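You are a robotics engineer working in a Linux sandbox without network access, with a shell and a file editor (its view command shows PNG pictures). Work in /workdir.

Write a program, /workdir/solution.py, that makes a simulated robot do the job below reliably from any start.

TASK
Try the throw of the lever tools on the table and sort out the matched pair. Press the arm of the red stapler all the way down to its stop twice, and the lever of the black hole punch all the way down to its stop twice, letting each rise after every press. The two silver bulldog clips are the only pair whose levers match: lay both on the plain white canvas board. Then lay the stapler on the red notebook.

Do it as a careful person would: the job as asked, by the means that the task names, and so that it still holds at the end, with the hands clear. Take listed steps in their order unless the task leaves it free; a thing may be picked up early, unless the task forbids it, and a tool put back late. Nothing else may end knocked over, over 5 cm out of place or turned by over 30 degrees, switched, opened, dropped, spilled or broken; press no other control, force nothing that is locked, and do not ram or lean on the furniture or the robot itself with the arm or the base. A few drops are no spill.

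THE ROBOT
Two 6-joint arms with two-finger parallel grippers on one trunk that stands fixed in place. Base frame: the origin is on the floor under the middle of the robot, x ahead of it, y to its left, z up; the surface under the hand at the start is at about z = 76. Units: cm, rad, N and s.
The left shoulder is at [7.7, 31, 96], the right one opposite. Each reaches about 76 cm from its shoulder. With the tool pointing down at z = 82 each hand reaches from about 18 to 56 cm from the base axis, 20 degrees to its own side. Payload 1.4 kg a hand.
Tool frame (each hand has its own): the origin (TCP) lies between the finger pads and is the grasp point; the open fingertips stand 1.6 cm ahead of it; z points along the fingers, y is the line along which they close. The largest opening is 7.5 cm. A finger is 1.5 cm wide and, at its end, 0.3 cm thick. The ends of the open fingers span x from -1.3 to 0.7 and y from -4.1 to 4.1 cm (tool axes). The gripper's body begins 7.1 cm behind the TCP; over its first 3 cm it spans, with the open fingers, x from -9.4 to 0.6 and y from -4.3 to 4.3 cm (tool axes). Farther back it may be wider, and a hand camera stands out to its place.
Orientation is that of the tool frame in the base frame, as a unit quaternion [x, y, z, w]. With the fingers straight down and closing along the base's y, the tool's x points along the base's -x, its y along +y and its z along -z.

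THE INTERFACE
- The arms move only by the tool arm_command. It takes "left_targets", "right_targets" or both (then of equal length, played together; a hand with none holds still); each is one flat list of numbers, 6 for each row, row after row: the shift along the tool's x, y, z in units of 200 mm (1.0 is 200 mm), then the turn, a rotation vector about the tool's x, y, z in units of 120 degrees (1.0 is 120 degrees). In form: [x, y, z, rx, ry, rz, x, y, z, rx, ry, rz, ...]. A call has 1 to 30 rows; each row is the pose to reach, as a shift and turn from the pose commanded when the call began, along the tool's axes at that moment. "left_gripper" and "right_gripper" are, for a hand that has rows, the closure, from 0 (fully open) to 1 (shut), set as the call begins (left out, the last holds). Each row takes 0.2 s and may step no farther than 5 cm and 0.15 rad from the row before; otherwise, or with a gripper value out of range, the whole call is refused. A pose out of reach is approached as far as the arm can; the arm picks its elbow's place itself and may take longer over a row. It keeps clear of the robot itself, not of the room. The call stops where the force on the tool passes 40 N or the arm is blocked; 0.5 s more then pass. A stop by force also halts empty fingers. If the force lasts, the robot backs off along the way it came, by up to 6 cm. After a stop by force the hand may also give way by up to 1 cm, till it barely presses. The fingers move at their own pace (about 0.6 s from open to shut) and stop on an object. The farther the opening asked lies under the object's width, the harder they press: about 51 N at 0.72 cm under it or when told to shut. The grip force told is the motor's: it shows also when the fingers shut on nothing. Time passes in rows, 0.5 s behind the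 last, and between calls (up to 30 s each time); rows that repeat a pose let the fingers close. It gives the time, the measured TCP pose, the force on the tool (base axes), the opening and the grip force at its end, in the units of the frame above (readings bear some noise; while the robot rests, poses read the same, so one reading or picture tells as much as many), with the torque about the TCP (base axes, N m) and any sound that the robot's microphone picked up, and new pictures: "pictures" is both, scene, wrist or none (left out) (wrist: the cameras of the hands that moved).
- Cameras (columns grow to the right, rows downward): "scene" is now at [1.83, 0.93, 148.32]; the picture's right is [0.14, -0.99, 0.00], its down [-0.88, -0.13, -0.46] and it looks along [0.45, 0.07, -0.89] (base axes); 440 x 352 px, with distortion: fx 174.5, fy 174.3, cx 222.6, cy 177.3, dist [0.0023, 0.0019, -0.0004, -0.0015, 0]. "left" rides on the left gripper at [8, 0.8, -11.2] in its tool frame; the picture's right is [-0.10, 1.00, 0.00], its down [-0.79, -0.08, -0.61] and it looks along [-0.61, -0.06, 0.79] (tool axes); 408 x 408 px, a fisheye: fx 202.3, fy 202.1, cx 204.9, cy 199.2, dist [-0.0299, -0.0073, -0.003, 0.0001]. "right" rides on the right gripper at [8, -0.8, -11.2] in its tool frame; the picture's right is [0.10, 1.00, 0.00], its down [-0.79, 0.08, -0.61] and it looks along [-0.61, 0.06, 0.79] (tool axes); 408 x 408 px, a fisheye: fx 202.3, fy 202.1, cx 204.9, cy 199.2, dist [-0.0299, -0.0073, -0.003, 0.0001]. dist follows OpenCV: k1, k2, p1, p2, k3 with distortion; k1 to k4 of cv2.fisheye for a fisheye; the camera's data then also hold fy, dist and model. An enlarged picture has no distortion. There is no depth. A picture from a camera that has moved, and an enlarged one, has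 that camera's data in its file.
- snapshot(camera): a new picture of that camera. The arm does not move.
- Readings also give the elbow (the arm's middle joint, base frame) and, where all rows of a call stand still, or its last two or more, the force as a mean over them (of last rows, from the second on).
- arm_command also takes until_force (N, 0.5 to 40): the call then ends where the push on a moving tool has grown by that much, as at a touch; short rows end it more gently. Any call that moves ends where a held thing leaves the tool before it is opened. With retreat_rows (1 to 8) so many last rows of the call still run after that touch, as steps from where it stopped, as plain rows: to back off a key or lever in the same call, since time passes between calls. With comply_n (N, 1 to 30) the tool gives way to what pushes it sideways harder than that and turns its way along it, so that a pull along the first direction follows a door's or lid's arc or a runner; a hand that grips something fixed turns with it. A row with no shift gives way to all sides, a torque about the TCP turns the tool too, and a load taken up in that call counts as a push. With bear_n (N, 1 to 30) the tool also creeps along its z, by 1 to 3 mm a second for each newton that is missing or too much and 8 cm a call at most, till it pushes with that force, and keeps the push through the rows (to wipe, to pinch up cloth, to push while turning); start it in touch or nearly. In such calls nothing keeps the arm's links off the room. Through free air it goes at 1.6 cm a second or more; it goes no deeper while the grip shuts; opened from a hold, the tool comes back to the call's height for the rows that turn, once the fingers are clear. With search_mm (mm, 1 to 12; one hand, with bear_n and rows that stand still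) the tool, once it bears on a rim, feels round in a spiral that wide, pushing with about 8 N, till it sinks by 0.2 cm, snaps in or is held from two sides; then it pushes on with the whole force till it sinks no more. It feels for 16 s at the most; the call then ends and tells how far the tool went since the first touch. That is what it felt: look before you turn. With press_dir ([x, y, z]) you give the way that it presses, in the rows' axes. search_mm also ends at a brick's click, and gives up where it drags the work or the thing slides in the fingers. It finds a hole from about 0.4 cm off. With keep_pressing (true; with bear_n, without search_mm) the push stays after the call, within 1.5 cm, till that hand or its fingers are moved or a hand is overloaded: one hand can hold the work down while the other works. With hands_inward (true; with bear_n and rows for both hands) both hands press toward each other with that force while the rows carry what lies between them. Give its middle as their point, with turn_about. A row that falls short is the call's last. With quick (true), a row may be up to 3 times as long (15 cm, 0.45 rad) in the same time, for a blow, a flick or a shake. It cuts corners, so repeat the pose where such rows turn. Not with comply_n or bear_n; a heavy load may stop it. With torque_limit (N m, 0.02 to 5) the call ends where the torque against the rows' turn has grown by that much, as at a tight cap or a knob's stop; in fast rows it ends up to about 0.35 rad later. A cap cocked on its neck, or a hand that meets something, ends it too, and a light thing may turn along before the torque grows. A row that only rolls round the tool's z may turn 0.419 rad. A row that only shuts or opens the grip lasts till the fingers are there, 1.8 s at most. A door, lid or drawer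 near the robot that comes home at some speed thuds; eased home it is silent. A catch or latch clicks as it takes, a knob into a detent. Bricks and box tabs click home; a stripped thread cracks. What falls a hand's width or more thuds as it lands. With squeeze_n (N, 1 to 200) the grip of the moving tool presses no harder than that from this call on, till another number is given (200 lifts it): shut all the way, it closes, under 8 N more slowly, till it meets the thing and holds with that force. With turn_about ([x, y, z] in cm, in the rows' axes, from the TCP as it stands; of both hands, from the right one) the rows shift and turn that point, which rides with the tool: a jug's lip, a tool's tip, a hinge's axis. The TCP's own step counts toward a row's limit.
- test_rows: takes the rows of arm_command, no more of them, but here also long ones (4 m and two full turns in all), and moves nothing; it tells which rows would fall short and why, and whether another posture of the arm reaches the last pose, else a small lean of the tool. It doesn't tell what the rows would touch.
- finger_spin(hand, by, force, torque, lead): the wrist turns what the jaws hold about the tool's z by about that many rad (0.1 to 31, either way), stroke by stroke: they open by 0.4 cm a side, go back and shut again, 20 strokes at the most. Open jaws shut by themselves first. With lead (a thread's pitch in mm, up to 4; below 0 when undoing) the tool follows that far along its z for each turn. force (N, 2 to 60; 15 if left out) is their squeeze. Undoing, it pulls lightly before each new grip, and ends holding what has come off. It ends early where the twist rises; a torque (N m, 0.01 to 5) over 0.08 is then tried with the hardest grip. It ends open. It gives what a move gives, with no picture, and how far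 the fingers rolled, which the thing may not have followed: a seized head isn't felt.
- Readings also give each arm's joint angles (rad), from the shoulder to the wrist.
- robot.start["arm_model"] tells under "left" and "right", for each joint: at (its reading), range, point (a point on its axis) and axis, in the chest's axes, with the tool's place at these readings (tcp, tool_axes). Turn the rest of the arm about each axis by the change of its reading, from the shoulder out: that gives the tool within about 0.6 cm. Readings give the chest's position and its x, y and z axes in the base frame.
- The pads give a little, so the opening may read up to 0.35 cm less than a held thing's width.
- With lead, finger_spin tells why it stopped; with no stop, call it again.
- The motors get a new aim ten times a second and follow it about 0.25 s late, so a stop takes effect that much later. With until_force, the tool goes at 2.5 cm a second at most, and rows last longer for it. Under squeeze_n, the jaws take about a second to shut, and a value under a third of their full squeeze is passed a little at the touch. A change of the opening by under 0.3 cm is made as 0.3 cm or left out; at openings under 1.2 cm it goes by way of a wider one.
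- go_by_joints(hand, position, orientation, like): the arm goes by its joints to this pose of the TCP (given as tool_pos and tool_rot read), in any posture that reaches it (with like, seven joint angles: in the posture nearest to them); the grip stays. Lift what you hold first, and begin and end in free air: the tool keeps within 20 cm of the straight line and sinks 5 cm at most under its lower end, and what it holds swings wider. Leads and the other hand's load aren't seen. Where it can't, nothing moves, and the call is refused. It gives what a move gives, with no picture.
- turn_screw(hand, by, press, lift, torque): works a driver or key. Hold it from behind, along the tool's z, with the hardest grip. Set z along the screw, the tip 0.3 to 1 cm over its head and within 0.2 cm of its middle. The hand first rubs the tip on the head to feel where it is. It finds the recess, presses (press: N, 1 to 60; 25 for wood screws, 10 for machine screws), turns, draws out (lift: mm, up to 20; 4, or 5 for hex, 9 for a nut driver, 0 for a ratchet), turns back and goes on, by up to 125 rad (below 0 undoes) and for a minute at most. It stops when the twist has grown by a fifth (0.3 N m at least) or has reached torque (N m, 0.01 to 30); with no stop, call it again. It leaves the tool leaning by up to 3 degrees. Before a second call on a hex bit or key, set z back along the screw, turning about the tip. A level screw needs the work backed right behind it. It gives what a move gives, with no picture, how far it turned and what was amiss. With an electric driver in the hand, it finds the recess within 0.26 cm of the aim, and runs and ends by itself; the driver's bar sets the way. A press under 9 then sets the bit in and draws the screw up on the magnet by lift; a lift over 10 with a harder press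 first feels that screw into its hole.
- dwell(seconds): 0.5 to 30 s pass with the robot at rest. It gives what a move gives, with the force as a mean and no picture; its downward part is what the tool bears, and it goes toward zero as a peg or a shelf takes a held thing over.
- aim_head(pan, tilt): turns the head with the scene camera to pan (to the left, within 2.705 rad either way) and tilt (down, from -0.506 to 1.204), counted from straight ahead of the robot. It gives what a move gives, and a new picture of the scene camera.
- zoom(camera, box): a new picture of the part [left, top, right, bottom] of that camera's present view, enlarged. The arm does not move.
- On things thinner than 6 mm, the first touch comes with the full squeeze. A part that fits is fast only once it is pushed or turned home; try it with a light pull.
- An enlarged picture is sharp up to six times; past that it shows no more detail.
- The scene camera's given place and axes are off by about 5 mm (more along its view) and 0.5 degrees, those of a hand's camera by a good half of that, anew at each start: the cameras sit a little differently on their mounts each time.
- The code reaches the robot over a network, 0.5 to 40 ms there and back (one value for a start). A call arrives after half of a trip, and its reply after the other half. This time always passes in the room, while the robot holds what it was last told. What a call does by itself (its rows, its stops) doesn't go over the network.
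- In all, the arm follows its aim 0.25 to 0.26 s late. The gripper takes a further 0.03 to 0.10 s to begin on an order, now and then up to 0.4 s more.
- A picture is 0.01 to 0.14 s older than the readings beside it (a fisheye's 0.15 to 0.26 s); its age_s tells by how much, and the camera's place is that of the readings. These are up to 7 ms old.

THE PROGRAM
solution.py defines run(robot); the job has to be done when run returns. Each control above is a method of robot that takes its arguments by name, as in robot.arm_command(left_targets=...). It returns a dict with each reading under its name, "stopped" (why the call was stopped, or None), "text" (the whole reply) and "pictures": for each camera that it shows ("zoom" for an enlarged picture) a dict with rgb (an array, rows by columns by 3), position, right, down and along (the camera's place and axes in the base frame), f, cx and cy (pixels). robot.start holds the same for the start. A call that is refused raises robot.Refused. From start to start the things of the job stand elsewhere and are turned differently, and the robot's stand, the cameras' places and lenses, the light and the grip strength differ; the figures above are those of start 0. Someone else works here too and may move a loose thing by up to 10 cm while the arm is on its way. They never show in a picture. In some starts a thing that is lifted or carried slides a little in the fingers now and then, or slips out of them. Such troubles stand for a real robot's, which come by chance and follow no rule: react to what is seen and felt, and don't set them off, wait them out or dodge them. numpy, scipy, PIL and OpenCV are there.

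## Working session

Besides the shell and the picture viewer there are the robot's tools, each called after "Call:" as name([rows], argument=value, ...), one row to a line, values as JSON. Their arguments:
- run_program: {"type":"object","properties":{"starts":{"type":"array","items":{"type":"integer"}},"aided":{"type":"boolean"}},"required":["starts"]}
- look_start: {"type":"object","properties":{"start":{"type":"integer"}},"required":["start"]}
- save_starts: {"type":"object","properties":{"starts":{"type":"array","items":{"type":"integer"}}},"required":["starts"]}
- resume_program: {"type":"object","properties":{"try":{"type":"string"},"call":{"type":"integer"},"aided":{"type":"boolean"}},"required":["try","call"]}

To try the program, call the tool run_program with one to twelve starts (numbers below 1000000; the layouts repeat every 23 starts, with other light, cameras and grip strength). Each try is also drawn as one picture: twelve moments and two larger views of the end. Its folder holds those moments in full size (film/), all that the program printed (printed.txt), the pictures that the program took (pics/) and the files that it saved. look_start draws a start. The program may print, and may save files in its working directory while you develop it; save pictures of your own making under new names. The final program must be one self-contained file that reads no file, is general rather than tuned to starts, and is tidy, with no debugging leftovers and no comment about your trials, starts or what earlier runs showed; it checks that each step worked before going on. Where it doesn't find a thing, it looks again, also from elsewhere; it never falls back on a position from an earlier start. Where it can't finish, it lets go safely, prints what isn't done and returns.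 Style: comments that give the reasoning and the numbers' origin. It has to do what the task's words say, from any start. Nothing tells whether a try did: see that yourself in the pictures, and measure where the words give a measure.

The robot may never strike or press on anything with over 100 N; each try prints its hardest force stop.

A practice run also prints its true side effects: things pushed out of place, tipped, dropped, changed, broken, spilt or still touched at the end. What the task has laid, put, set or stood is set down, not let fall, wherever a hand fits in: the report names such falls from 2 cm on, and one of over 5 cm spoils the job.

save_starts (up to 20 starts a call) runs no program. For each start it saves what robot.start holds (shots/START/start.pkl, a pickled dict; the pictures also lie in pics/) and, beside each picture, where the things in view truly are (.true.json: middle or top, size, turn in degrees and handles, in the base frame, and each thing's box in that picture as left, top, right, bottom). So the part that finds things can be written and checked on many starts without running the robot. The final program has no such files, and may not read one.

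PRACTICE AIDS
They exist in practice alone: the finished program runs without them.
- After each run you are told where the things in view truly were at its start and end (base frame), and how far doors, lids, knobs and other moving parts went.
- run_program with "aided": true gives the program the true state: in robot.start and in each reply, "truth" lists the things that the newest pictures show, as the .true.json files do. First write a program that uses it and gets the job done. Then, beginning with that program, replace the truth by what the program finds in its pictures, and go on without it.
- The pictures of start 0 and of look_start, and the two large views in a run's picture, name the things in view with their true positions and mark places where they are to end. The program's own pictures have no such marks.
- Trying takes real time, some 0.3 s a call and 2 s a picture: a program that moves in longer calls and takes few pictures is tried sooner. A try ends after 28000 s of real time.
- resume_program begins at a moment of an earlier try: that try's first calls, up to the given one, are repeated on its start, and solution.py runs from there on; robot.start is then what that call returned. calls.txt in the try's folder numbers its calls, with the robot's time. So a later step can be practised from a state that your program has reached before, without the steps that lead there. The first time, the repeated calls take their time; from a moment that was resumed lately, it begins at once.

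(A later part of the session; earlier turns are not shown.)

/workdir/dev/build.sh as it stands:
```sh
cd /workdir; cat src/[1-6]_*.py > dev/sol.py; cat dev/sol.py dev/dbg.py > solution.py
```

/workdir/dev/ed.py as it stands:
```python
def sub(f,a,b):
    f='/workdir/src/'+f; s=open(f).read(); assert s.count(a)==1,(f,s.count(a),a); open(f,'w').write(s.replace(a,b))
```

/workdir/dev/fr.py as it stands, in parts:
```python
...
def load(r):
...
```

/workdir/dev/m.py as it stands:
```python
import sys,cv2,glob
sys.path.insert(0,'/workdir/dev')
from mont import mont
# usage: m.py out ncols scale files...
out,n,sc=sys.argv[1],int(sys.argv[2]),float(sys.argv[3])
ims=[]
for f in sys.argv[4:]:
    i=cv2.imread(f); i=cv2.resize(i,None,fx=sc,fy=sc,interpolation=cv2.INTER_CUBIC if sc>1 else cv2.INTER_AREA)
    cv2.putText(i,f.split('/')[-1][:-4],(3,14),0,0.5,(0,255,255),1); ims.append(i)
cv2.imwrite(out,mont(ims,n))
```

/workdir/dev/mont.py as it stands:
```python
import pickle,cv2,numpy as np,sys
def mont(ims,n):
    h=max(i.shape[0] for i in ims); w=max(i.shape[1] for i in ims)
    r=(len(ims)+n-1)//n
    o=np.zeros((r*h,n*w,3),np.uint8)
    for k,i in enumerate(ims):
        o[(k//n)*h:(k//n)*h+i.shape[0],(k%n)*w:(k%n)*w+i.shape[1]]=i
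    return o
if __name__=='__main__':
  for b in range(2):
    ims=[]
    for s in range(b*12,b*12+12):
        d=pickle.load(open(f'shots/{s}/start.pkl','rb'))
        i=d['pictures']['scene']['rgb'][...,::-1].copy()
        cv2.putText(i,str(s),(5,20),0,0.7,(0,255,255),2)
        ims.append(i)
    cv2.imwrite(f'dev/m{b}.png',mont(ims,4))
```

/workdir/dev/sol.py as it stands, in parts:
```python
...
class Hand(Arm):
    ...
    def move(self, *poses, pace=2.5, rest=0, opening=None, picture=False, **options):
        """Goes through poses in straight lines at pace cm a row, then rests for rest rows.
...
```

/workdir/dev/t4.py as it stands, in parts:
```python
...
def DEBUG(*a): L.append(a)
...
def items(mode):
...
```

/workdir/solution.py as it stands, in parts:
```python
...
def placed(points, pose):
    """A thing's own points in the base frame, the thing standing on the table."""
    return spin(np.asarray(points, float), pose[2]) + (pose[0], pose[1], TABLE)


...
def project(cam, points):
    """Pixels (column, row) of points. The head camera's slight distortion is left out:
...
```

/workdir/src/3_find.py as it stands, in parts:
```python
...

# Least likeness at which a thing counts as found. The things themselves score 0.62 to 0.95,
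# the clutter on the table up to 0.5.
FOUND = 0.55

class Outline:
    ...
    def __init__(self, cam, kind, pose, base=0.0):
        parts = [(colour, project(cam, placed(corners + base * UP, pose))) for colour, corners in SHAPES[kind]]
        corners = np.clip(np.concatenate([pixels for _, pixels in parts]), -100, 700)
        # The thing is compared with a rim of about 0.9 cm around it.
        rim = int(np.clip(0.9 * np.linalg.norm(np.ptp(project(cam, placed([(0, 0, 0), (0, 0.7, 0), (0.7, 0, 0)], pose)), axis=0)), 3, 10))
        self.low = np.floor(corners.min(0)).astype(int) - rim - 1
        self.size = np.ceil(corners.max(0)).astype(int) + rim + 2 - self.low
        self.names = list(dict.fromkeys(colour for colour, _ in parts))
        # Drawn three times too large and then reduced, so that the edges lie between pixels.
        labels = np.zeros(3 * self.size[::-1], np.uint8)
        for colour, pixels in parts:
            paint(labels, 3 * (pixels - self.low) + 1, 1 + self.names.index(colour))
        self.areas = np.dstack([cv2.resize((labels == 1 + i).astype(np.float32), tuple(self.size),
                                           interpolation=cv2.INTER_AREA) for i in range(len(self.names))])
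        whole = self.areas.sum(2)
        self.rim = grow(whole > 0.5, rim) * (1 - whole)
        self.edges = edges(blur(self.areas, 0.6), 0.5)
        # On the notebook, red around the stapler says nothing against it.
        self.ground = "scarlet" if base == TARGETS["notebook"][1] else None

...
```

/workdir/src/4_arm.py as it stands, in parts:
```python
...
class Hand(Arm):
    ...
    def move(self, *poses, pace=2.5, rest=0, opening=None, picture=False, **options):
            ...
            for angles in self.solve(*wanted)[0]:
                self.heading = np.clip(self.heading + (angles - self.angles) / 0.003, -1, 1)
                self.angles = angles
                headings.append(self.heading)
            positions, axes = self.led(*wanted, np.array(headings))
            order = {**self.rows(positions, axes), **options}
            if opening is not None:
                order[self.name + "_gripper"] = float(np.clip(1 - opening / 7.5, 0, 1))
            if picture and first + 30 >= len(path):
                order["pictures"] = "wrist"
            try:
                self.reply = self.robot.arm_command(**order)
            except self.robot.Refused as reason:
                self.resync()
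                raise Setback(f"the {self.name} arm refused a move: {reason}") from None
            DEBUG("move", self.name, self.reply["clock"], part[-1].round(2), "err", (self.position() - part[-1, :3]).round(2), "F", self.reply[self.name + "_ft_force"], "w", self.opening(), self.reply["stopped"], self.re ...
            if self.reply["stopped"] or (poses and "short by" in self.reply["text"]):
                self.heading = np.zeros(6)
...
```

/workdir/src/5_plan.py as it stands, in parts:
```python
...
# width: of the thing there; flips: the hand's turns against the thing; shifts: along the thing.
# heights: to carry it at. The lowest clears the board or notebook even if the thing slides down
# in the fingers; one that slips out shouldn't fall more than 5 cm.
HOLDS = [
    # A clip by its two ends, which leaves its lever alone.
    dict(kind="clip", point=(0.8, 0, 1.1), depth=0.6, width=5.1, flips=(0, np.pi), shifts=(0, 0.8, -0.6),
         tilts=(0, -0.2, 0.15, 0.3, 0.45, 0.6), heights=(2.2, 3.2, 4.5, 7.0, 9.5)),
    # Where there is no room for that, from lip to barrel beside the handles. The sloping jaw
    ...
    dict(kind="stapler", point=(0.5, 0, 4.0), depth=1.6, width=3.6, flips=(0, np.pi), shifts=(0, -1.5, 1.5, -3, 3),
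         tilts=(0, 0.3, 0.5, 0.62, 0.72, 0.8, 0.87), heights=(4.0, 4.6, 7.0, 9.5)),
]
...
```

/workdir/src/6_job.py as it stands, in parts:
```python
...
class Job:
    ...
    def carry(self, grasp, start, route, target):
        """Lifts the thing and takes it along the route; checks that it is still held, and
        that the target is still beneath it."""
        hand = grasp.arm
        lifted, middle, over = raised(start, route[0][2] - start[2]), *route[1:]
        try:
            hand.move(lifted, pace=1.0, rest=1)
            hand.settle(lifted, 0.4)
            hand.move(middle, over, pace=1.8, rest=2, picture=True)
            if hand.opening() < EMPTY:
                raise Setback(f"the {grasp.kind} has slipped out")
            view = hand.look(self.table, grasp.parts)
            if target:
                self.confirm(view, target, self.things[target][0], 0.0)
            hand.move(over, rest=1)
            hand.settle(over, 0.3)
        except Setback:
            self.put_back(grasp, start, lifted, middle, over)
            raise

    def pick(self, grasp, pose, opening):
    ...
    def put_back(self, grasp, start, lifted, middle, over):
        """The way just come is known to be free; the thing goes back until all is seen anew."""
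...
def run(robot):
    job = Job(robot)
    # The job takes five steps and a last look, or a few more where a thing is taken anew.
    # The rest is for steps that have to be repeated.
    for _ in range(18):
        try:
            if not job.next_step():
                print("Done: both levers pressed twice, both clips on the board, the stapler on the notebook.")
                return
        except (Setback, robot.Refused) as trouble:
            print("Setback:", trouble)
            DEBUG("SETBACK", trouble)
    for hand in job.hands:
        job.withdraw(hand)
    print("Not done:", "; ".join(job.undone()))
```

```bash
cd /workdir; ls runs/027_start208 | tr '\n' ' '; cd runs/027_start208; python ../../dev/m.py /workdir/pics/x.jpg 2 1 v064.jpg v080.jpg; python - <<'E'
import pickle
st,lg=pickle.load(open('log.pkl','rb'))
for i in (70,71,72,73,74):
    n,k,o=lg[i]; print(i,n,{a:b for a,b in k.items() if 'targets' not in a}); print('   ',[(t['name'],t['centre'],t['yaw']) for t in o.get('truth',[]) if t['name'] in('bulldog clip','white canvas board')], o.get('heard'), o['right_tool_pos'])
print(lg[71][2]['text'][:900])
E
```

```text
calls.txt film film.png log.pkl log.txt pics printed.txt solution.py v007.jpg v015.jpg v024.jpg v037.jpg v041.jpg v050.jpg v064.jpg v067.jpg v080.jpg v083.jpg v090.jpg v108.jpg v112.jpg v117.jpg v133.jpg v136.jpg v142.jpg v159.jpg w015.pkl w024.pkl w041.pkl w050.pkl w067.pkl w083.pkl w090.pkl w112.pkl w117.pkl w136.pkl w142.pkl 70 arm_command {}
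    [('bulldog clip', [34.4, 14.1, 76.8], -55.0), ('white canvas board', [31.6, -7.6, 76.1], -66.0), ('bulldog clip', [28.2, -21.3, 79.1], -168.0)] None [26.22, -21.84, 80.41]
71 arm_command {'pictures': 'wrist'}
    [('bulldog clip', [34.4, 14.1, 76.8], -55.0), ('white canvas board', [28.5, -1.4, 76.1], -56.0), ('bulldog clip', [26.2, -13.3, 78.0], -69.0)] None [27.22, -14.11, 81.13]
72 arm_command {'squeeze_n': 200, 'right_gripper': 0.7866666666666666}
    [('bulldog clip', [34.4, 14.1, 76.8], -55.0), ('white canvas board', [28.5, -1.4, 76.1], -56.0), ('bulldog clip', [26.3, -13.8, 76.8], -74.0)] None [26.91, -13.6, 80.63]
73 arm_command {}
    [('bulldog clip', [34.4, 14.1, 76.8], -55.0), ('white canvas board', [28.5, -1.4, 76.1], -56.0), ('bulldog clip', [26.3, -13.8, 76.8], -74.0)] None [26.57, -13.96, 88.09]
74 arm_command {'right_gripper': 0.0}
    [('bulldog clip', [34.4, 14.1, 76.8], -55.0), ('white canvas board', [28.5, -1.4, 76.1], -56.0), ('bulldog clip', [26.3, -13.8, 76.8], -74.0)] None [24.31, -41.93, 95.53]
clock: 124.9
left_tool_pos: [23.91, 43.58, 97.56]
left_tool_rot: [-0.194, 0.979, 0.024, 0.06]
left_ft_force: [1.0, 0.4, 0.0]
left_ft_torque: [0.02, -0.03, -0.01]
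left_grip_width: 7.5
left_finger_force: 0.0
left_joint angles: [-0.609, -0.138, 0.0, 1.957, 1.192, 1.566, -0.218]
left_elbow: [4.71, 29.09, 122.2]
right_tool_pos: [27.22, -14.11, 81.13]
right_tool_rot: [-0.189, 0.979, -0.017, 0.066]
right_ft_force: [-1.8, -2.1, 3.5]
right_ft_torque: [-0.16, -0.03, 0.01]
right_grip_width: 0.02
right_finger_force: 46.3
right_joint angles: [0.656, 0.258, 0.0, 2.239, 0.539, 1.662, 0.271]
right_elbow: [12.91, -24.7, 121.49]
right joints allow a turn about the tool's z of: [1.745, -2.443]
chest position: [-0.0, -0.01, 96.0]
chest axes: [[1.0, 0.0, 0.0], [0.0, 1.0, 0.0], [0.0, 0.0, 1.0]]
head pan, tilt: [0.0, 0.998]
stopped in row 7 (right hand): the held thing left the tool; the commanded pose is now 
```

View /workdir/pics/x.jpg

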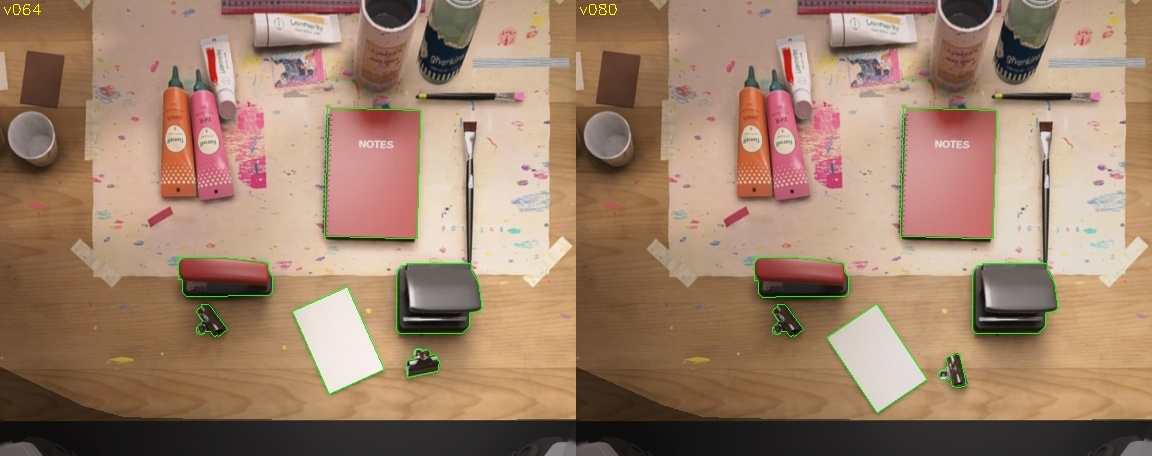

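```bash
cd /workdir; cat > dev/tr.py <<'E'
# per call: truth changes of board/clips/stapler/notebook
import pickle,sys,glob,numpy as np
st,lg=pickle.load(open(glob.glob('/workdir/runs/'+sys.argv[1])[0]+'/log.pkl','rb')); last=None
lo,hi=(int(x) for x in sys.argv[2:4])
for i,(n,k,o) in enumerate(lg):
    s=[(t['name'][:4],t['centre'],t['yaw']) for t in o.get('truth',[]) if t['name'] in('bulldog clip','white canvas board')]
    if lo<=i<=hi and s and s!=last: print(i+1,s,[ (o[h+'_tool_pos'],o[h+'_grip_width']) for h in('left','right') if h+'_targets' in k])
    last=s or last
E
python dev/tr.py 027_start223 72 112 | cut -c1-220; grep -v "^[0-9]* fit" runs/027_start223/log.txt | awk '$1>=96 && $1<=112' | cut -c1-230
```

```text
78 [('bull', [32.4, -5.4, 76.8], -108.0), ('whit', [39.8, -1.5, 76.1], 179.0), ('bull', [48.1, -12.3, 76.8], 100.0)] [([32.12, -6.7, 77.93], 4.96)]
79 [('bull', [32.4, -5.5, 78.7], -108.0), ('whit', [39.8, -1.5, 76.1], 179.0), ('bull', [48.1, -12.3, 76.8], 100.0)] [([32.14, -6.86, 79.9], 4.96)]
80 [('bull', [40.2, -4.6, 79.0], -90.0), ('whit', [39.8, -1.5, 76.1], 179.0), ('bull', [48.1, -12.3, 76.8], 100.0)] [([40.28, -6.02, 80.02], 4.96)]
81 [('bull', [39.8, -5.0, 78.6], -90.0), ('whit', [39.8, -1.5, 76.1], 179.0), ('bull', [48.1, -12.3, 76.8], 100.0)] [([39.92, -6.41, 79.76], 4.96)]
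82 [('bull', [39.9, -4.9, 78.9], -90.0), ('whit', [39.8, -1.5, 76.1], 179.0), ('bull', [48.1, -12.3, 76.8], 100.0)] [([40.06, -6.33, 80.04], 4.96)]
83 [('bull', [40.1, -4.8, 78.8], -89.0), ('whit', [39.8, -1.5, 76.1], 179.0), ('bull', [48.1, -12.3, 76.8], 100.0)] [([40.24, -6.19, 79.83], 4.96)]
84 [('bull', [40.1, -4.8, 78.3], -89.0), ('whit', [39.8, -1.5, 76.1], 179.0), ('bull', [48.1, -12.3, 76.8], 100.0)] [([40.19, -6.17, 79.4], 4.96)]
85 [('bull', [40.1, -4.8, 78.0], -89.0), ('whit', [39.8, -1.5, 76.1], 179.0), ('bull', [48.1, -12.3, 76.8], 100.0)] [([40.21, -6.18, 79.06], 4.96)]
86 [('bull', [40.1, -4.8, 77.4], -89.0), ('whit', [39.8, -1.5, 76.1], 179.0), ('bull', [48.1, -12.3, 76.8], 100.0)] [([40.2, -6.13, 78.45], 4.96)]
87 [('bull', [40.1, -4.8, 77.1], -89.0), ('whit', [39.8, -1.5, 76.1], 179.0), ('bull', [48.1, -12.3, 76.8], 100.0)] [([40.19, -6.12, 78.12], 4.96)]
103 [('bull', [40.1, -4.8, 77.1], -89.0), ('whit', [39.8, -1.5, 76.1], 179.0), ('bull', [47.5, -12.4, 76.8], 99.0)] [([47.39, -12.03, 77.57], 5.0)]
104 [('bull', [40.1, -4.8, 77.1], -89.0), ('whit', [39.8, -1.5, 76.1], 179.0), ('bull', [47.6, -12.3, 78.6], 99.0)] [([47.49, -12.0, 79.37], 5.0)]
105 [('bull', [40.1, -4.8, 77.1], -89.0), ('whit', [39.8, -1.5, 76.1], 179.0), ('bull', [47.9, -12.2, 79.3], 98.0)] [([47.82, -11.83, 80.12], 5.0)]
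106 [('bull', [39.3, -4.5, 77.1], -86.0), ('whit', [38.8, -1.3, 76.1], -178.0), ('bull', [39.7, 2.1, 78.1], 92.0)] [([39.67, 1.98, 80.5], 4.96)]
107 [('bull', [39.3, -4.5, 77.1], -86.0), ('whit', [38.8, -1.3, 76.1], -178.0), ('bull', [47.2, -3.0, 78.1], 97.0)] [([47.26, -3.17, 80.39], 4.96)]
108 [('bull', [39.3, -4.5, 77.1], -86.0), ('whit', [38.8, -1.3, 76.1], -178.0), ('bull', [47.9, -12.0, 77.7], 100.0)] [([47.87, -12.09, 79.92], 4.96)]
110 [('bull', [39.3, -4.5, 77.1], -86.0), ('whit', [38.8, -1.3, 76.1], -178.0), ('bull', [47.9, -11.9, 77.6], 100.0)] [([47.88, -12.08, 79.75], 4.96)]
111 [('bull', [39.3, -4.5, 77.1], -86.0), ('whit', [38.8, -1.3, 76.1], -178.0), ('bull', [47.5, -11.9, 76.8], 94.0)] [([47.71, -12.16, 79.2], 6.66)]
97 things {'notebook': [[65.16, -8.27, 3.07]], 'board': [[41.19, -1.81, 3.14]], 'hole punch': [[49.6, -23.67, 0.02]], 'stapler': [[47.81, 21.98, 5.39]], 'clip': [[41.34, -5.01, 4.69], [49.56, -12.76, 1.75]]}
98 test_rows every row is in reach
98 plan clip 1.5952365608453543 right 5.1 0 [0.8        0.         1.24270078] 0.15 7.5 [41.18  1.29  7.86] [[49.5, -12.4, 80.4, 1.7, 0.2], [48.8, -3.3, 80.4, 1.7, 0.2], [41.2, 1.6, 80.4, 1.6, 0.2]]
99 move right 162.5 [ 49.61 -13.03  88.5    1.75   0.15] err [ 0.29 -0.43  0.1 ] F [-11.7, -5.0, -1.8] w 7.48 None  []
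100 move right 164.2 [ 49.55 -12.68  82.69   1.75   0.15] err [ 0.52 -0.13  0.31] F [-0.1, -0.6, 1.3] w 7.48 None  []
100 register right [ 0.34 -0.24  0.04 -0.09  0.33 -0.04]
100 confirm clip 0.77 [ 0.    0.   -0.04]
101 move right 166.9 [ 49.53 -12.54  80.39   1.71   0.15] err [ 0.05 -0.11 -0.03] F [0.6, -0.6, 1.1] w 7.48 None  []
102 move right 168.4 [ 49.51 -12.41  78.19   1.71   0.15] err [-0.07 -0.18 -0.09] F [0.2, -0.7, 1.9] w 7.48 None  []
103 move right 170.0 [ 49.51 -12.41  78.19   1.71   0.15] err [-0.31 -0.2  -0.2 ] F [-2.0, -1.9, 2.4] w 5.0 None  []
103 gripped 5.0
104 move right 171.3 [ 49.51 -12.41  80.39   1.71   0.15] err [-0.22 -0.15 -0.59] F [0.0, -0.8, -2.4] w 5.0 None  []
105 move right 172.2 [ 49.51 -12.41  80.39   1.71   0.15] err [0.1  0.03 0.17] F [4.0, 0.8, -1.0] w 5.0 None  []
106 move right 175.6 [41.18  1.64 80.39  1.57  0.15] err [0.09 0.09 0.35] F [3.3, 2.1, -0.8] w 4.96 None  []
106 register right [-0.14  0.17 -0.06 -0.17 -0.18 -0.08]
106 confirm board 0.74 [-1.2   0.1   0.05]
107 move right 178.7 [48.78 -3.35 80.39  1.66  0.15] err [-0.02 -0.16  0.24] F [-7.8, -4.6, -0.3] w 4.96 None  []
108 move right 180.6 [ 49.51 -12.41  80.39   1.71   0.15] err [ 0.02 -0.12 -0.06] F [4.5, 2.2, -0.1] w 4.96 None  []
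109 move right 181.8 [ 49.51 -12.41  79.89   1.71   0.15] err [ 0.02 -0.15  0.36] F [3.2, 2.2, 3.1] w 4.96 None  []
110 move right 182.9 [ 49.51 -12.41  79.39   1.71   0.15] err [ 0.03 -0.12  0.77] F [3.7, 1.4, 4.0] w 4.96 None  []
111 move right 184.4 [ 49.51 -12.41  79.39   1.71   0.15] err [-0.14 -0.2   0.21] F [-2.1, -0.3, 0.7] w 6.66 None  []
112 move right 186.0 [ 49.4  -12.85  84.1    1.69   0.13] err [-0.03 -0.04 -0.32] F [-3.8, -0.8, -2.9] w 6.66 None  []
112 SETBACK the board is not where it was
```

```bash
cd /workdir/dev; export OMP_NUM_THREADS=1; python - <<'E'
from ed import sub
sub('5_plan.py','heights=(2.2, 3.2, 4.5, 7.0, 9.5)','heights=(4.0, 4.6, 7.0, 9.5)')
sub('5_plan.py','''# heights: to carry it at. The lowest clears the board or notebook even if the thing slides down
# in the fingers; one that slips out shouldn't fall more than 5 cm.
''','''# heights: to carry it at. At the lowest, a thing that slides down in the fingers still clears the
# board or notebook, and the fingertips pass over the 3.5 cm handle of a clip that has slipped
# out. Higher than 5 cm is a last resort, since the thing might fall from there.
''')
sub('6_job.py','hand.move(middle, over, pace=1.8, rest=2, picture=True)','hand.move(middle, over, pace=1.5, rest=2, picture=True)')
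E
cat mc.py | head -40; time python mc.py 5 25 clip | tail -30 | cut -c1-160; cd ..; sh dev/build.sh
```

```text
# planner Monte Carlo with one clip moved by up to 10 cm
import sys; exec(open('/workdir/dev/p.py').read().split("if __name__")[0])
import io,contextlib
rng=np.random.default_rng(int(sys.argv[1])); bad=0
for it in range(int(sys.argv[2])):
    n=int(rng.integers(23)); th=layout(n); kind=sys.argv[3]
    if any(len(v)<(2 if k=='clip' else 1) for k,v in th.items()): continue
    i=int(rng.integers(len(th[kind]))); old=th[kind][i]; ob=Obstacles(blank,th,old)
    for _ in range(200):
        a=rng.uniform(0,2*np.pi); p=old+np.r_[rng.uniform(4,10)*np.array([np.cos(a),np.sin(a)]),rng.uniform(-.5,.5)]
        fp=footprint(kind,p); fp=np.r_[fp,(fp+p[:2])/2,(fp+np.roll(fp,1,0))/2]
        if p[0]>old[0]*0+ (19.8 if n==11 else 22) and ob.clearance(np.insert(fp,2,TABLE+.3,-1))>1 and inset(fp,'board',th['board'][0]).max()<-.5: break
    th[kind][i]=p
    buf=io.StringIO()
    with contextlib.redirect_stdout(buf): trial(n,th)
    t=buf.getvalue()
    if 'FAIL' in t or 'h7' in t or 'h9' in t or ' lR' in t or ' rR' in t: print(p,t.strip()[:250],flush=True)
real	1m35.377s
user	1m34.216s
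sys	0m0.633s
```

Call:
run_program(starts=[208,223], aided=true)

```text
start 208: the program ran to its end; ended at 303 s after 189 calls; force stops 0; side effects: none; picture: runs/028_start208/film.png
truly, at the start (base frame, cm): stapler arm middle [40.9, 10.9, 80.2], turned to -0.0 degrees (shut 0.0, open 9.0); hole punch lever middle [36.9, -23.0, 81.8], turned to -0.0 degrees (shut 0.0, open 16.0); bulldog clip middle [34.4, 14.1, 76.8], turned -55.0 degrees; white canvas board middle [31.6, -7.6, 76.1], turned -66.0 degrees; bulldog clip middle [28.1, -21.2, 76.8], turned -169.0 degrees; stapler middle [40.9, 11.0, 77.7], turned -90.0 degrees; spare journal middle [58.6, -12.9, 76.7], turned -92.0 degrees; hole punch middle [38.0, -23.0, 78.0], turned -90.0 degrees; clip lever middle [26.9, -21.5, 77.3], turned to -31.0 degrees (shut -31.0, open 30.0); wide flat brush middle [54.7, -29.1, 76.7], turned 0.0 degrees; large white paint tube middle [52.8, 61.6, 77.3], turned -91.0 degrees; clip lever middle [35.1, 13.2, 77.3], turned to -31.0 degrees (shut -31.0, open 30.0); ribbon offcut middle [52.3, 22.1, 76.2], its own corners [[50.5, 23.8, 76.2], [52.8, 19.9, 76.2], [54.1, 20.5, 76.2], [51.8, 24.3, 76.2]], 100% lying open; large yellow paint tube middle [52.8, 68.4, 77.3], turned -90.0 degrees; white mixing dish middle [63.5, 42.0, 77.7], turned -90.0 degrees; nozzle cap middle [62.2, 61.4, 78.2], turned -91.0 degrees
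truly, at the end (base frame, cm): stapler arm middle [58.6, -13.7, 81.5], turned to -0.0 degrees (shut 0.0, open 9.0); hole punch lever middle [37.0, -23.0, 81.8], turned to -0.0 degrees (shut 0.0, open 16.0); bulldog clip middle [34.7, -6.3, 77.1], turned 22.0 degrees; white canvas board middle [31.6, -7.6, 76.1], turned -66.0 degrees; bulldog clip middle [28.4, -9.2, 77.1], turned -153.0 degrees; stapler middle [58.8, -13.7, 79.0], turned -167.0 degrees; spare journal middle [58.6, -12.9, 76.7], turned -92.0 degrees; hole punch middle [38.0, -23.0, 78.0], turned -90.0 degrees; clip lever middle [27.3, -9.7, 77.6], turned to -31.0 degrees (shut -31.0, open 30.0); large white paint tube middle [52.8, 61.6, 77.3], turned -91.0 degrees; wide flat brush middle [54.7, -29.1, 76.7], turned 0.0 degrees; ribbon offcut middle [52.3, 22.1, 76.2], its own corners [[50.5, 23.8, 76.2], [52.8, 19.9, 76.2], [54.1, 20.5, 76.2], [51.8, 24.3, 76.2]], 100% lying open; clip lever middle [35.8, -5.9, 77.6], turned to -31.0 degrees (shut -31.0, open 30.0); large yellow paint tube middle [52.8, 68.4, 77.3], turned -90.0 degrees; white mixing dish middle [63.5, 42.0, 77.7], turned -90.0 degrees
truly, parts that move: stapler arm turns from 0 (shut) to 9 (open) degrees: -0 at the start, -0 to 9 on the way, -0 at the end; hole punch lever turns from 0 (shut) to 16 (open) degrees: -0 at the start, -0 to 16 on the way, -0 at the end; clip lever turns from -31 (shut) to 30 (open) degrees: -31 at the start, -31 to -31 on the way, -31 at the end; clip lever turns from -31 (shut) to 30 (open) degrees: -31 at the start, -31 to -31 on the way, -31 at the end; wide flat brush bristles turns from -45 (shut) to 45 (open) degrees: 0.1 at the start, 0.1 to 0.1 on the way, 0.1 at the end; clip lever turns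 from -31 (shut) to 30 (open) degrees: -31 at the start, -31 to -31 on the way, -31 at the end; clip lever turns from -31 (shut) to 30 (open) degrees: -31 at the start, -31 to -31 on the way, -31 at the end; clip lever turns from -31 (shut) to 30 (open) degrees: -31 at the start, -31 to -31 on the way, -31 at the end
Setback: the right arm stopped: stopped in row 7 (right hand): the held thing left the tool; the commanded pose is now the measured one
Setback: the right arm stopped: stopped in row 6 (right hand): the held thing left the tool; the commanded pose is now the measured one
Done: both levers pressed twice, both clips on the board, the stapler on the notebook.

start 223: the program ran to its end; ended at 276 s after 171 calls; force stops 0; side effects: none; picture: runs/028_start223/film.png
truly, at the start (base frame, cm): stapler arm middle [46.5, 21.8, 80.1], turned to -0.0 degrees (shut 0.0, open 9.0); hole punch lever middle [46.9, -23.0, 81.8], turned to -0.0 degrees (shut 0.0, open 16.0); bulldog clip middle [32.4, -5.4, 76.8], turned -108.0 degrees; white canvas board middle [40.1, -1.5, 76.1], turned -179.0 degrees; bulldog clip middle [48.1, -12.3, 76.8], turned 100.0 degrees; stapler middle [46.4, 21.9, 77.6], turned -51.0 degrees; spare journal middle [63.8, -7.9, 76.7], turned 176.0 degrees; clip lever middle [32.1, -6.5, 77.3], turned to -31.0 degrees (shut -31.0, open 30.0); clip lever middle [47.9, -11.1, 77.3], turned to -31.0 degrees (shut -31.0, open 30.0); hole punch middle [48.0, -23.0, 78.0], turned -90.0 degrees
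truly, at the end (base frame, cm): stapler arm middle [63.9, -7.0, 81.5], turned to -0.0 degrees (shut 0.0, open 9.0); hole punch lever middle [47.0, -23.0, 81.8], turned to -0.0 degrees (shut 0.0, open 16.0); bulldog clip middle [39.8, 1.7, 77.1], turned -88.0 degrees; white canvas board middle [40.2, -1.6, 76.1], turned 176.0 degrees; bulldog clip middle [39.9, -5.1, 77.1], turned 83.0 degrees; stapler middle [63.8, -6.9, 79.0], turned -49.0 degrees; spare journal middle [63.8, -7.9, 76.7], turned 175.0 degrees; hole punch middle [48.1, -23.0, 78.0], turned -90.0 degrees
truly, parts that move: stapler arm turns from 0 (shut) to 9 (open) degrees: -0 at the start, -0 to 9 on the way, -0 at the end; hole punch lever turns from 0 (shut) to 16 (open) degrees: -0 at the start, -0 to 16 on the way, -0 at the end; clip lever turns from -31 (shut) to 30 (open) degrees: -31 at the start, -31 to -31 on the way, -31 at the end; clip lever turns from -31 (shut) to 30 (open) degrees: -31 at the start, -31 to -31 on the way, -31 at the end; clip lever turns from -31 (shut) to 30 (open) degrees: -31 at the start, -31 to -31 on the way, -31 at the end; wide flat brush bristles turns from -45 (shut) to 45 (open) degrees: 0.1 at the start, 0.1 to 0.1 on the way, 0.1 at the end; clip lever turns from -31 (shut) to 30 (open) degrees: -31 at the start, -31 to -31 on the way, -31 at the end; clip lever turns from -31 (shut) to 30 (open) degrees: -31 at the start, -31 to -31 on the way, -31 at the end
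Setback: the clip is not where it was
Done: both levers pressed twice, both clips on the board, the stapler on the notebook.
```

```bash
cd /workdir; python dev/s.py '028_*' | cut -c1-400
```

```text
028_start208 st0.82 P18N/1.7t st0.83 P18N/1.7t ho0.73 P26N/2.0t ho0.74 P25N/1.9t 
   68:cl c7.2r t0.15 cl0.64 w4.99 <75:stopped in row 7 (right hand): the held thing left the tool; the commanded pose is now the measured one  []> [76: the right arm stopped: stopped in row 7 (right hand): the held thing left the tool; the commanded pose is now the measured one] 
   85:cl c6.9r t0 cl0.55 w4.95 bo0.75 
   113:cl c7.3l t0.6 cl0.59 w4.4 bo0.67 
   142:st c2.0r t0.5 st0.79 w3.48 <154:stopped in row 6 (right hand): the held thing left the tool; the commanded pose is now the measured one  []> [155: the right arm stopped: stopped in row 6 (right hand): the held thing left the tool; the commanded pose is now the measured one] 
   163:st c3.4r t0.62 st0.74 w3.52 no0.81
028_start223 st0.81 P15N/1.2t st0.82 P17N/1.3t ho0.78 P27N/1.4t ho0.78 P23N/1.4t 
   73:cl c1.3r t0.15 cl0.76 w4.96 bo0.88(0.4) 
   100:cl c1.7r t0.15 cl0.19(1.9) [102: the clip is not where it was] 
   110:cl c2.6l t0.6 cl0.78 w4.96 bo0.77 
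   144:st c5.9l t0.87 st0.6(0.5) w3.54 no0.9(0.7)
```

```bash
cd /workdir; grep -v "^[0-9]* fit" runs/028_start208/log.txt | awk '$1>=142 && $1<=158' | cut -c1-200; python - <<'E'
import pickle
st,lg=pickle.load(open('/workdir/runs/028_start208/log.pkl','rb')); last=None
for i,(n,k,o) in enumerate(lg):
    s=[(t['name'],t['centre'],t.get('yaw'),t.get('turned')) for t in o.get('truth',[]) if t['name'] in('stapler','stapler arm')]
    if 140<i<160 and s and s!=last: print(i+1,s,o.get('heard'))
    last=s or last
E
```

```text
142 test_rows every row is in reach
142 plan stapler 2.0324200676292317 right 3.6 3.141592653589793 [0.5 0.  4. ] 0.5 7.5 [ 57.72 -13.22   3.37] [[40.5, 9.4, 83.9, 1.6, 0.5], [48.7, -2.0, 83.9, 0.9, 0.5], [57.0, -13.4, 83.9, 0.2, 0.5]]
143 move right 229.8 [40.54  7.48 88.5   1.58  0.5 ] err [-0.32  0.26  0.81] F [-9.5, -8.1, -2.5] w 7.5 None  []
144 move right 231.3 [40.52  8.39 84.36  1.58  0.5 ] err [-0.37  0.32  0.92] F [0.4, 1.3, 1.1] w 7.5 None  []
144 register right [-0.19 -0.09  0.02 -0.5   0.11  0.04]
144 confirm stapler 0.79 [-0.   0.1  0. ]
145 move right 234.2 [40.52  8.99 82.06  1.58  0.5 ] err [-0.05 -0.11 -0.3 ] F [-2.8, -2.4, 1.5] w 7.5 None  []
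146 move right 235.2 [40.52  8.99 82.06  1.58  0.5 ] err [ 0.17  0.11 -0.23] F [4.7, 4.9, -1.9] w 7.5 None  []
147 move right 236.1 [40.52  8.99 82.06  1.58  0.5 ] err [ 0.01 -0.06  0.09] F [-0.1, -0.1, -1.5] w 7.5 None  []
148 move right 237.6 [40.51  9.47 79.86  1.58  0.5 ] err [-0.01 -0.02  0.39] F [1.3, -0.1, 0.5] w 7.5 None  []
149 move right 238.5 [40.51  9.47 79.86  1.58  0.5 ] err [0.09 0.1  0.27] F [1.6, -0.3, 1.6] w 7.5 None  []
150 move right 239.4 [40.51  9.47 79.86  1.58  0.5 ] err [-0.15  0.   -0.18] F [-2.2, -2.5, 1.3] w 7.5 None  []
151 move right 241.1 [40.51  9.47 79.86  1.58  0.5 ] err [-0.11  0.13 -0.18] F [0.2, 1.2, 1.8] w 3.48 None  []
151 gripped 3.48
152 move right 243.1 [40.51  9.47 83.86  1.58  0.5 ] err [-0.61 -0.41 -1.59] F [7.2, 5.1, -4.6] w 3.48 None  []
153 move right 244.0 [40.51  9.47 83.86  1.58  0.5 ] err [ 0.09  0.05 -0.09] F [0.8, -0.5, -4.6] w 3.48 None  []
154 move right 246.0 [ 56.97 -13.4   83.86   0.23   0.5 ] err [-12.02  17.44   1.01] F [0.3, 0.2, -0.7] w 0.0 stopped in row 6 (right hand): the held thing left the tool; the commanded pose is now the
155 move right 247.3 [44.95  4.04 84.87  1.24  0.53] err [ 0.13 -0.16 -0.03] F [-2.3, -0.3, 0.6] w 1.61 None  []
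155 SETBACK the right arm stopped: stopped in row 6 (right hand): the held thing left the tool; the commanded pose is now the measured one
156 move right 248.2 [44.67  3.23 88.5   1.24  0.53] err [-0.07 -0.16 -0.29] F [0.2, -0.7, -2.1] w 1.61 None  []
157 move right 253.1 [ 24.   -43.    97.    -0.4    0.15] err [-0.11  0.03 -0.13] F [-2.4, 2.2, -2.9] w 7.5 None  []
151 [('stapler arm', [40.7, 10.9, 80.2], None, None), ('stapler', [40.8, 11.0, 77.7], -90.0, None)] None
152 [('stapler arm', [40.1, 10.3, 82.6], None, None), ('stapler', [40.2, 10.4, 80.1], -90.0, None)] None
153 [('stapler arm', [40.7, 10.9, 84.1], None, None), ('stapler', [40.8, 11.0, 81.6], -90.0, None)] None
154 [('stapler arm', [43.5, 8.9, 80.2], None, None), ('stapler', [43.6, 9.1, 77.7], -102.0, None)] None
```

View /workdir/runs/028_start208/film.png

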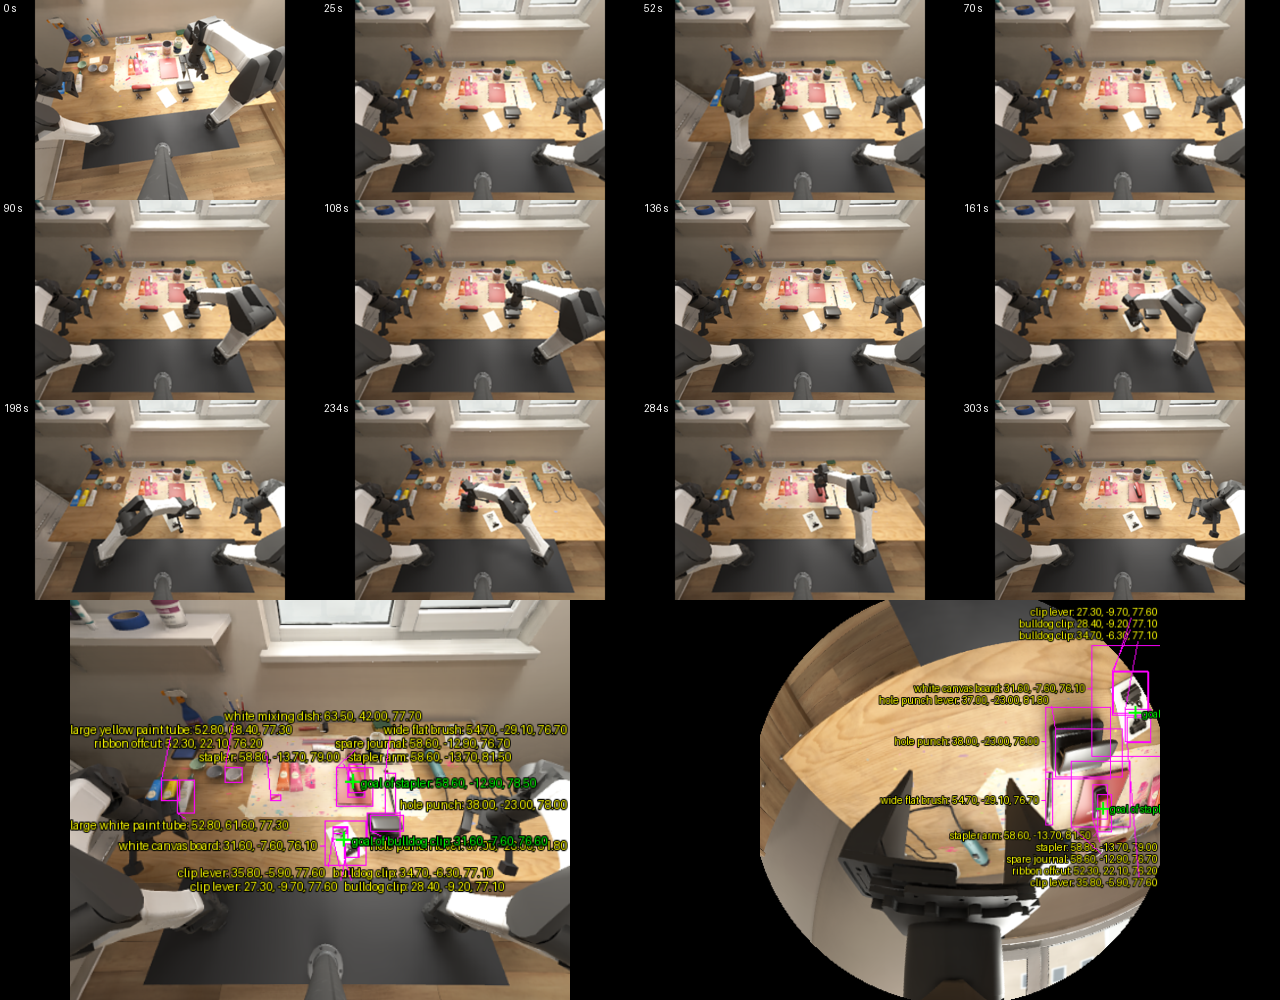

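```bash
cd /workdir/dev; export OMP_NUM_THREADS=1; python - <<'E'
from ed import sub
sub('4_arm.py','''            if picture and first + 30 >= len(path):
''','''            if picture:
''')
sub('6_job.py','''        except Setback:
            self.put_back(grasp, start, lifted, middle, over)
            raise
''','''        except Exception:
            self.put_back(grasp, start, lifted, middle, over)
            raise
''')
sub('6_job.py','''        except (Setback, robot.Refused) as trouble:
''','''        # ValueError and cv2.error come from a picture that can't be made sense of.
        except (Setback, robot.Refused, ValueError, cv2.error) as trouble:
''')
sub('3_find.py','''# Least likeness at which a thing counts as found. The things themselves score 0.62 to 0.95,
# the clutter on the table up to 0.5.
''','''# Least likeness at which a thing counts as found. Its colours alone or its edges alone can
# give 0.5 at the most, so both have to agree.
''')
sub('3_find.py','''        rim = int(np.clip(0.9 * np.linalg.norm(np.ptp(project(cam, placed([(0, 0, 0), (0, 0.7, 0), (0.7, 0, 0)], pose)), axis=0)), 3, 10))
''','''        gauge = project(cam, placed([(0, 0, 0), (0, 0.7, 0), (0.7, 0, 0)], pose))
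        rim = int(np.clip(0.9 * np.linalg.norm(np.ptp(gauge, axis=0)), 3, 10))
''')
E
cat > final.py <<'E'
import re,glob
s=''.join(open(f).read() for f in sorted(glob.glob('/workdir/src/[1-6]_*.py')))
s=''.join(l for l in s.splitlines(True) if not re.match(r'\s*DEBUG',l))
open('/workdir/solution.py','w').write(s.rstrip('\n')+'\n')
E
python final.py; cd ..; grep -n -i "debug\|truth\|pickle\|open(" solution.py; awk 'length>116{print FILENAME":"FNR": "length": "$0}' solution.py; python -m pyflakes solution.py 2>&1 | head; python -m pycodestyle --max-line-length=120 solution.py 2>&1 | head; wc solution.py; (cd dev; python t4.py v > /tmp/t4v.txt 2>&1 &)
```

```text
solution.py:318: 118:                 contrast += sign * sample(cam, light, (points + sign * outward - shifts[:, None]) @ axes.T + position)
solution.py:940: 119:         other = (np.maximum(table.colour["red"], table.colour["dark"]) > 0.5) & shrink(table.seen, 6) & ~grow(known, 6)
solution.py:1093: 117:     local = np.mgrid[-half_x + 2:half_x - 1.9, -half_y + 2:half_y - 1.9:0.8, 0:2 * np.pi:np.pi / 12].reshape(3, -1).T
solution.py:1129: 118:             if grasp.slides and inset(carried(grasp.points, path)[..., :2], "board", things["board"][0]).max() > -0.7:
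solution.py:1148: 117:             effort = 0.15 * np.abs(way[:, 3]) + grasp.slides * (0.2 * np.hypot(*way.T[:2]) + 1.5 * np.abs(way[:, 3]))
solution.py:1253: 117:         hand.move(np.array([36, y * hand.side, TABLE + 16, yaw * hand.side, 0.1]), rest=2, opening=7.5, picture=True)
python3.13: No module named pyflakes
python3.13: No module named pycodestyle
 1479  9821 76333 solution.py
```

```bash
cd /workdir; python - <<'E'
import ast,re,collections
s=open('solution.py').read(); t=ast.parse(s)
names=[n.name for n in ast.walk(t) if isinstance(n,(ast.FunctionDef,ast.ClassDef))]
names+=[x.id for n in t.body if isinstance(n,ast.Assign) for tg in n.targets for x in ast.walk(tg) if isinstance(x,ast.Name)]
print('unused:',[n for n in names if len(re.findall(r'\b'+n+r'\b',s))<2])
for f in ast.walk(t):
    if isinstance(f,ast.FunctionDef):
        st={x.id for x in ast.walk(f) if isinstance(x,ast.Name) and isinstance(x.ctx,ast.Store)}|{a.arg for a in f.args.args}
        ld={x.id for x in ast.walk(f) if isinstance(x,ast.Name) and isinstance(x.ctx,ast.Load)}
        u=st-ld-{'_','self'}
        if u: print(f.name,u)
E
md5sum solution.py
```

```text
unused: []
c9d79d6986e9473d1e529327cf4d7043  solution.py
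```

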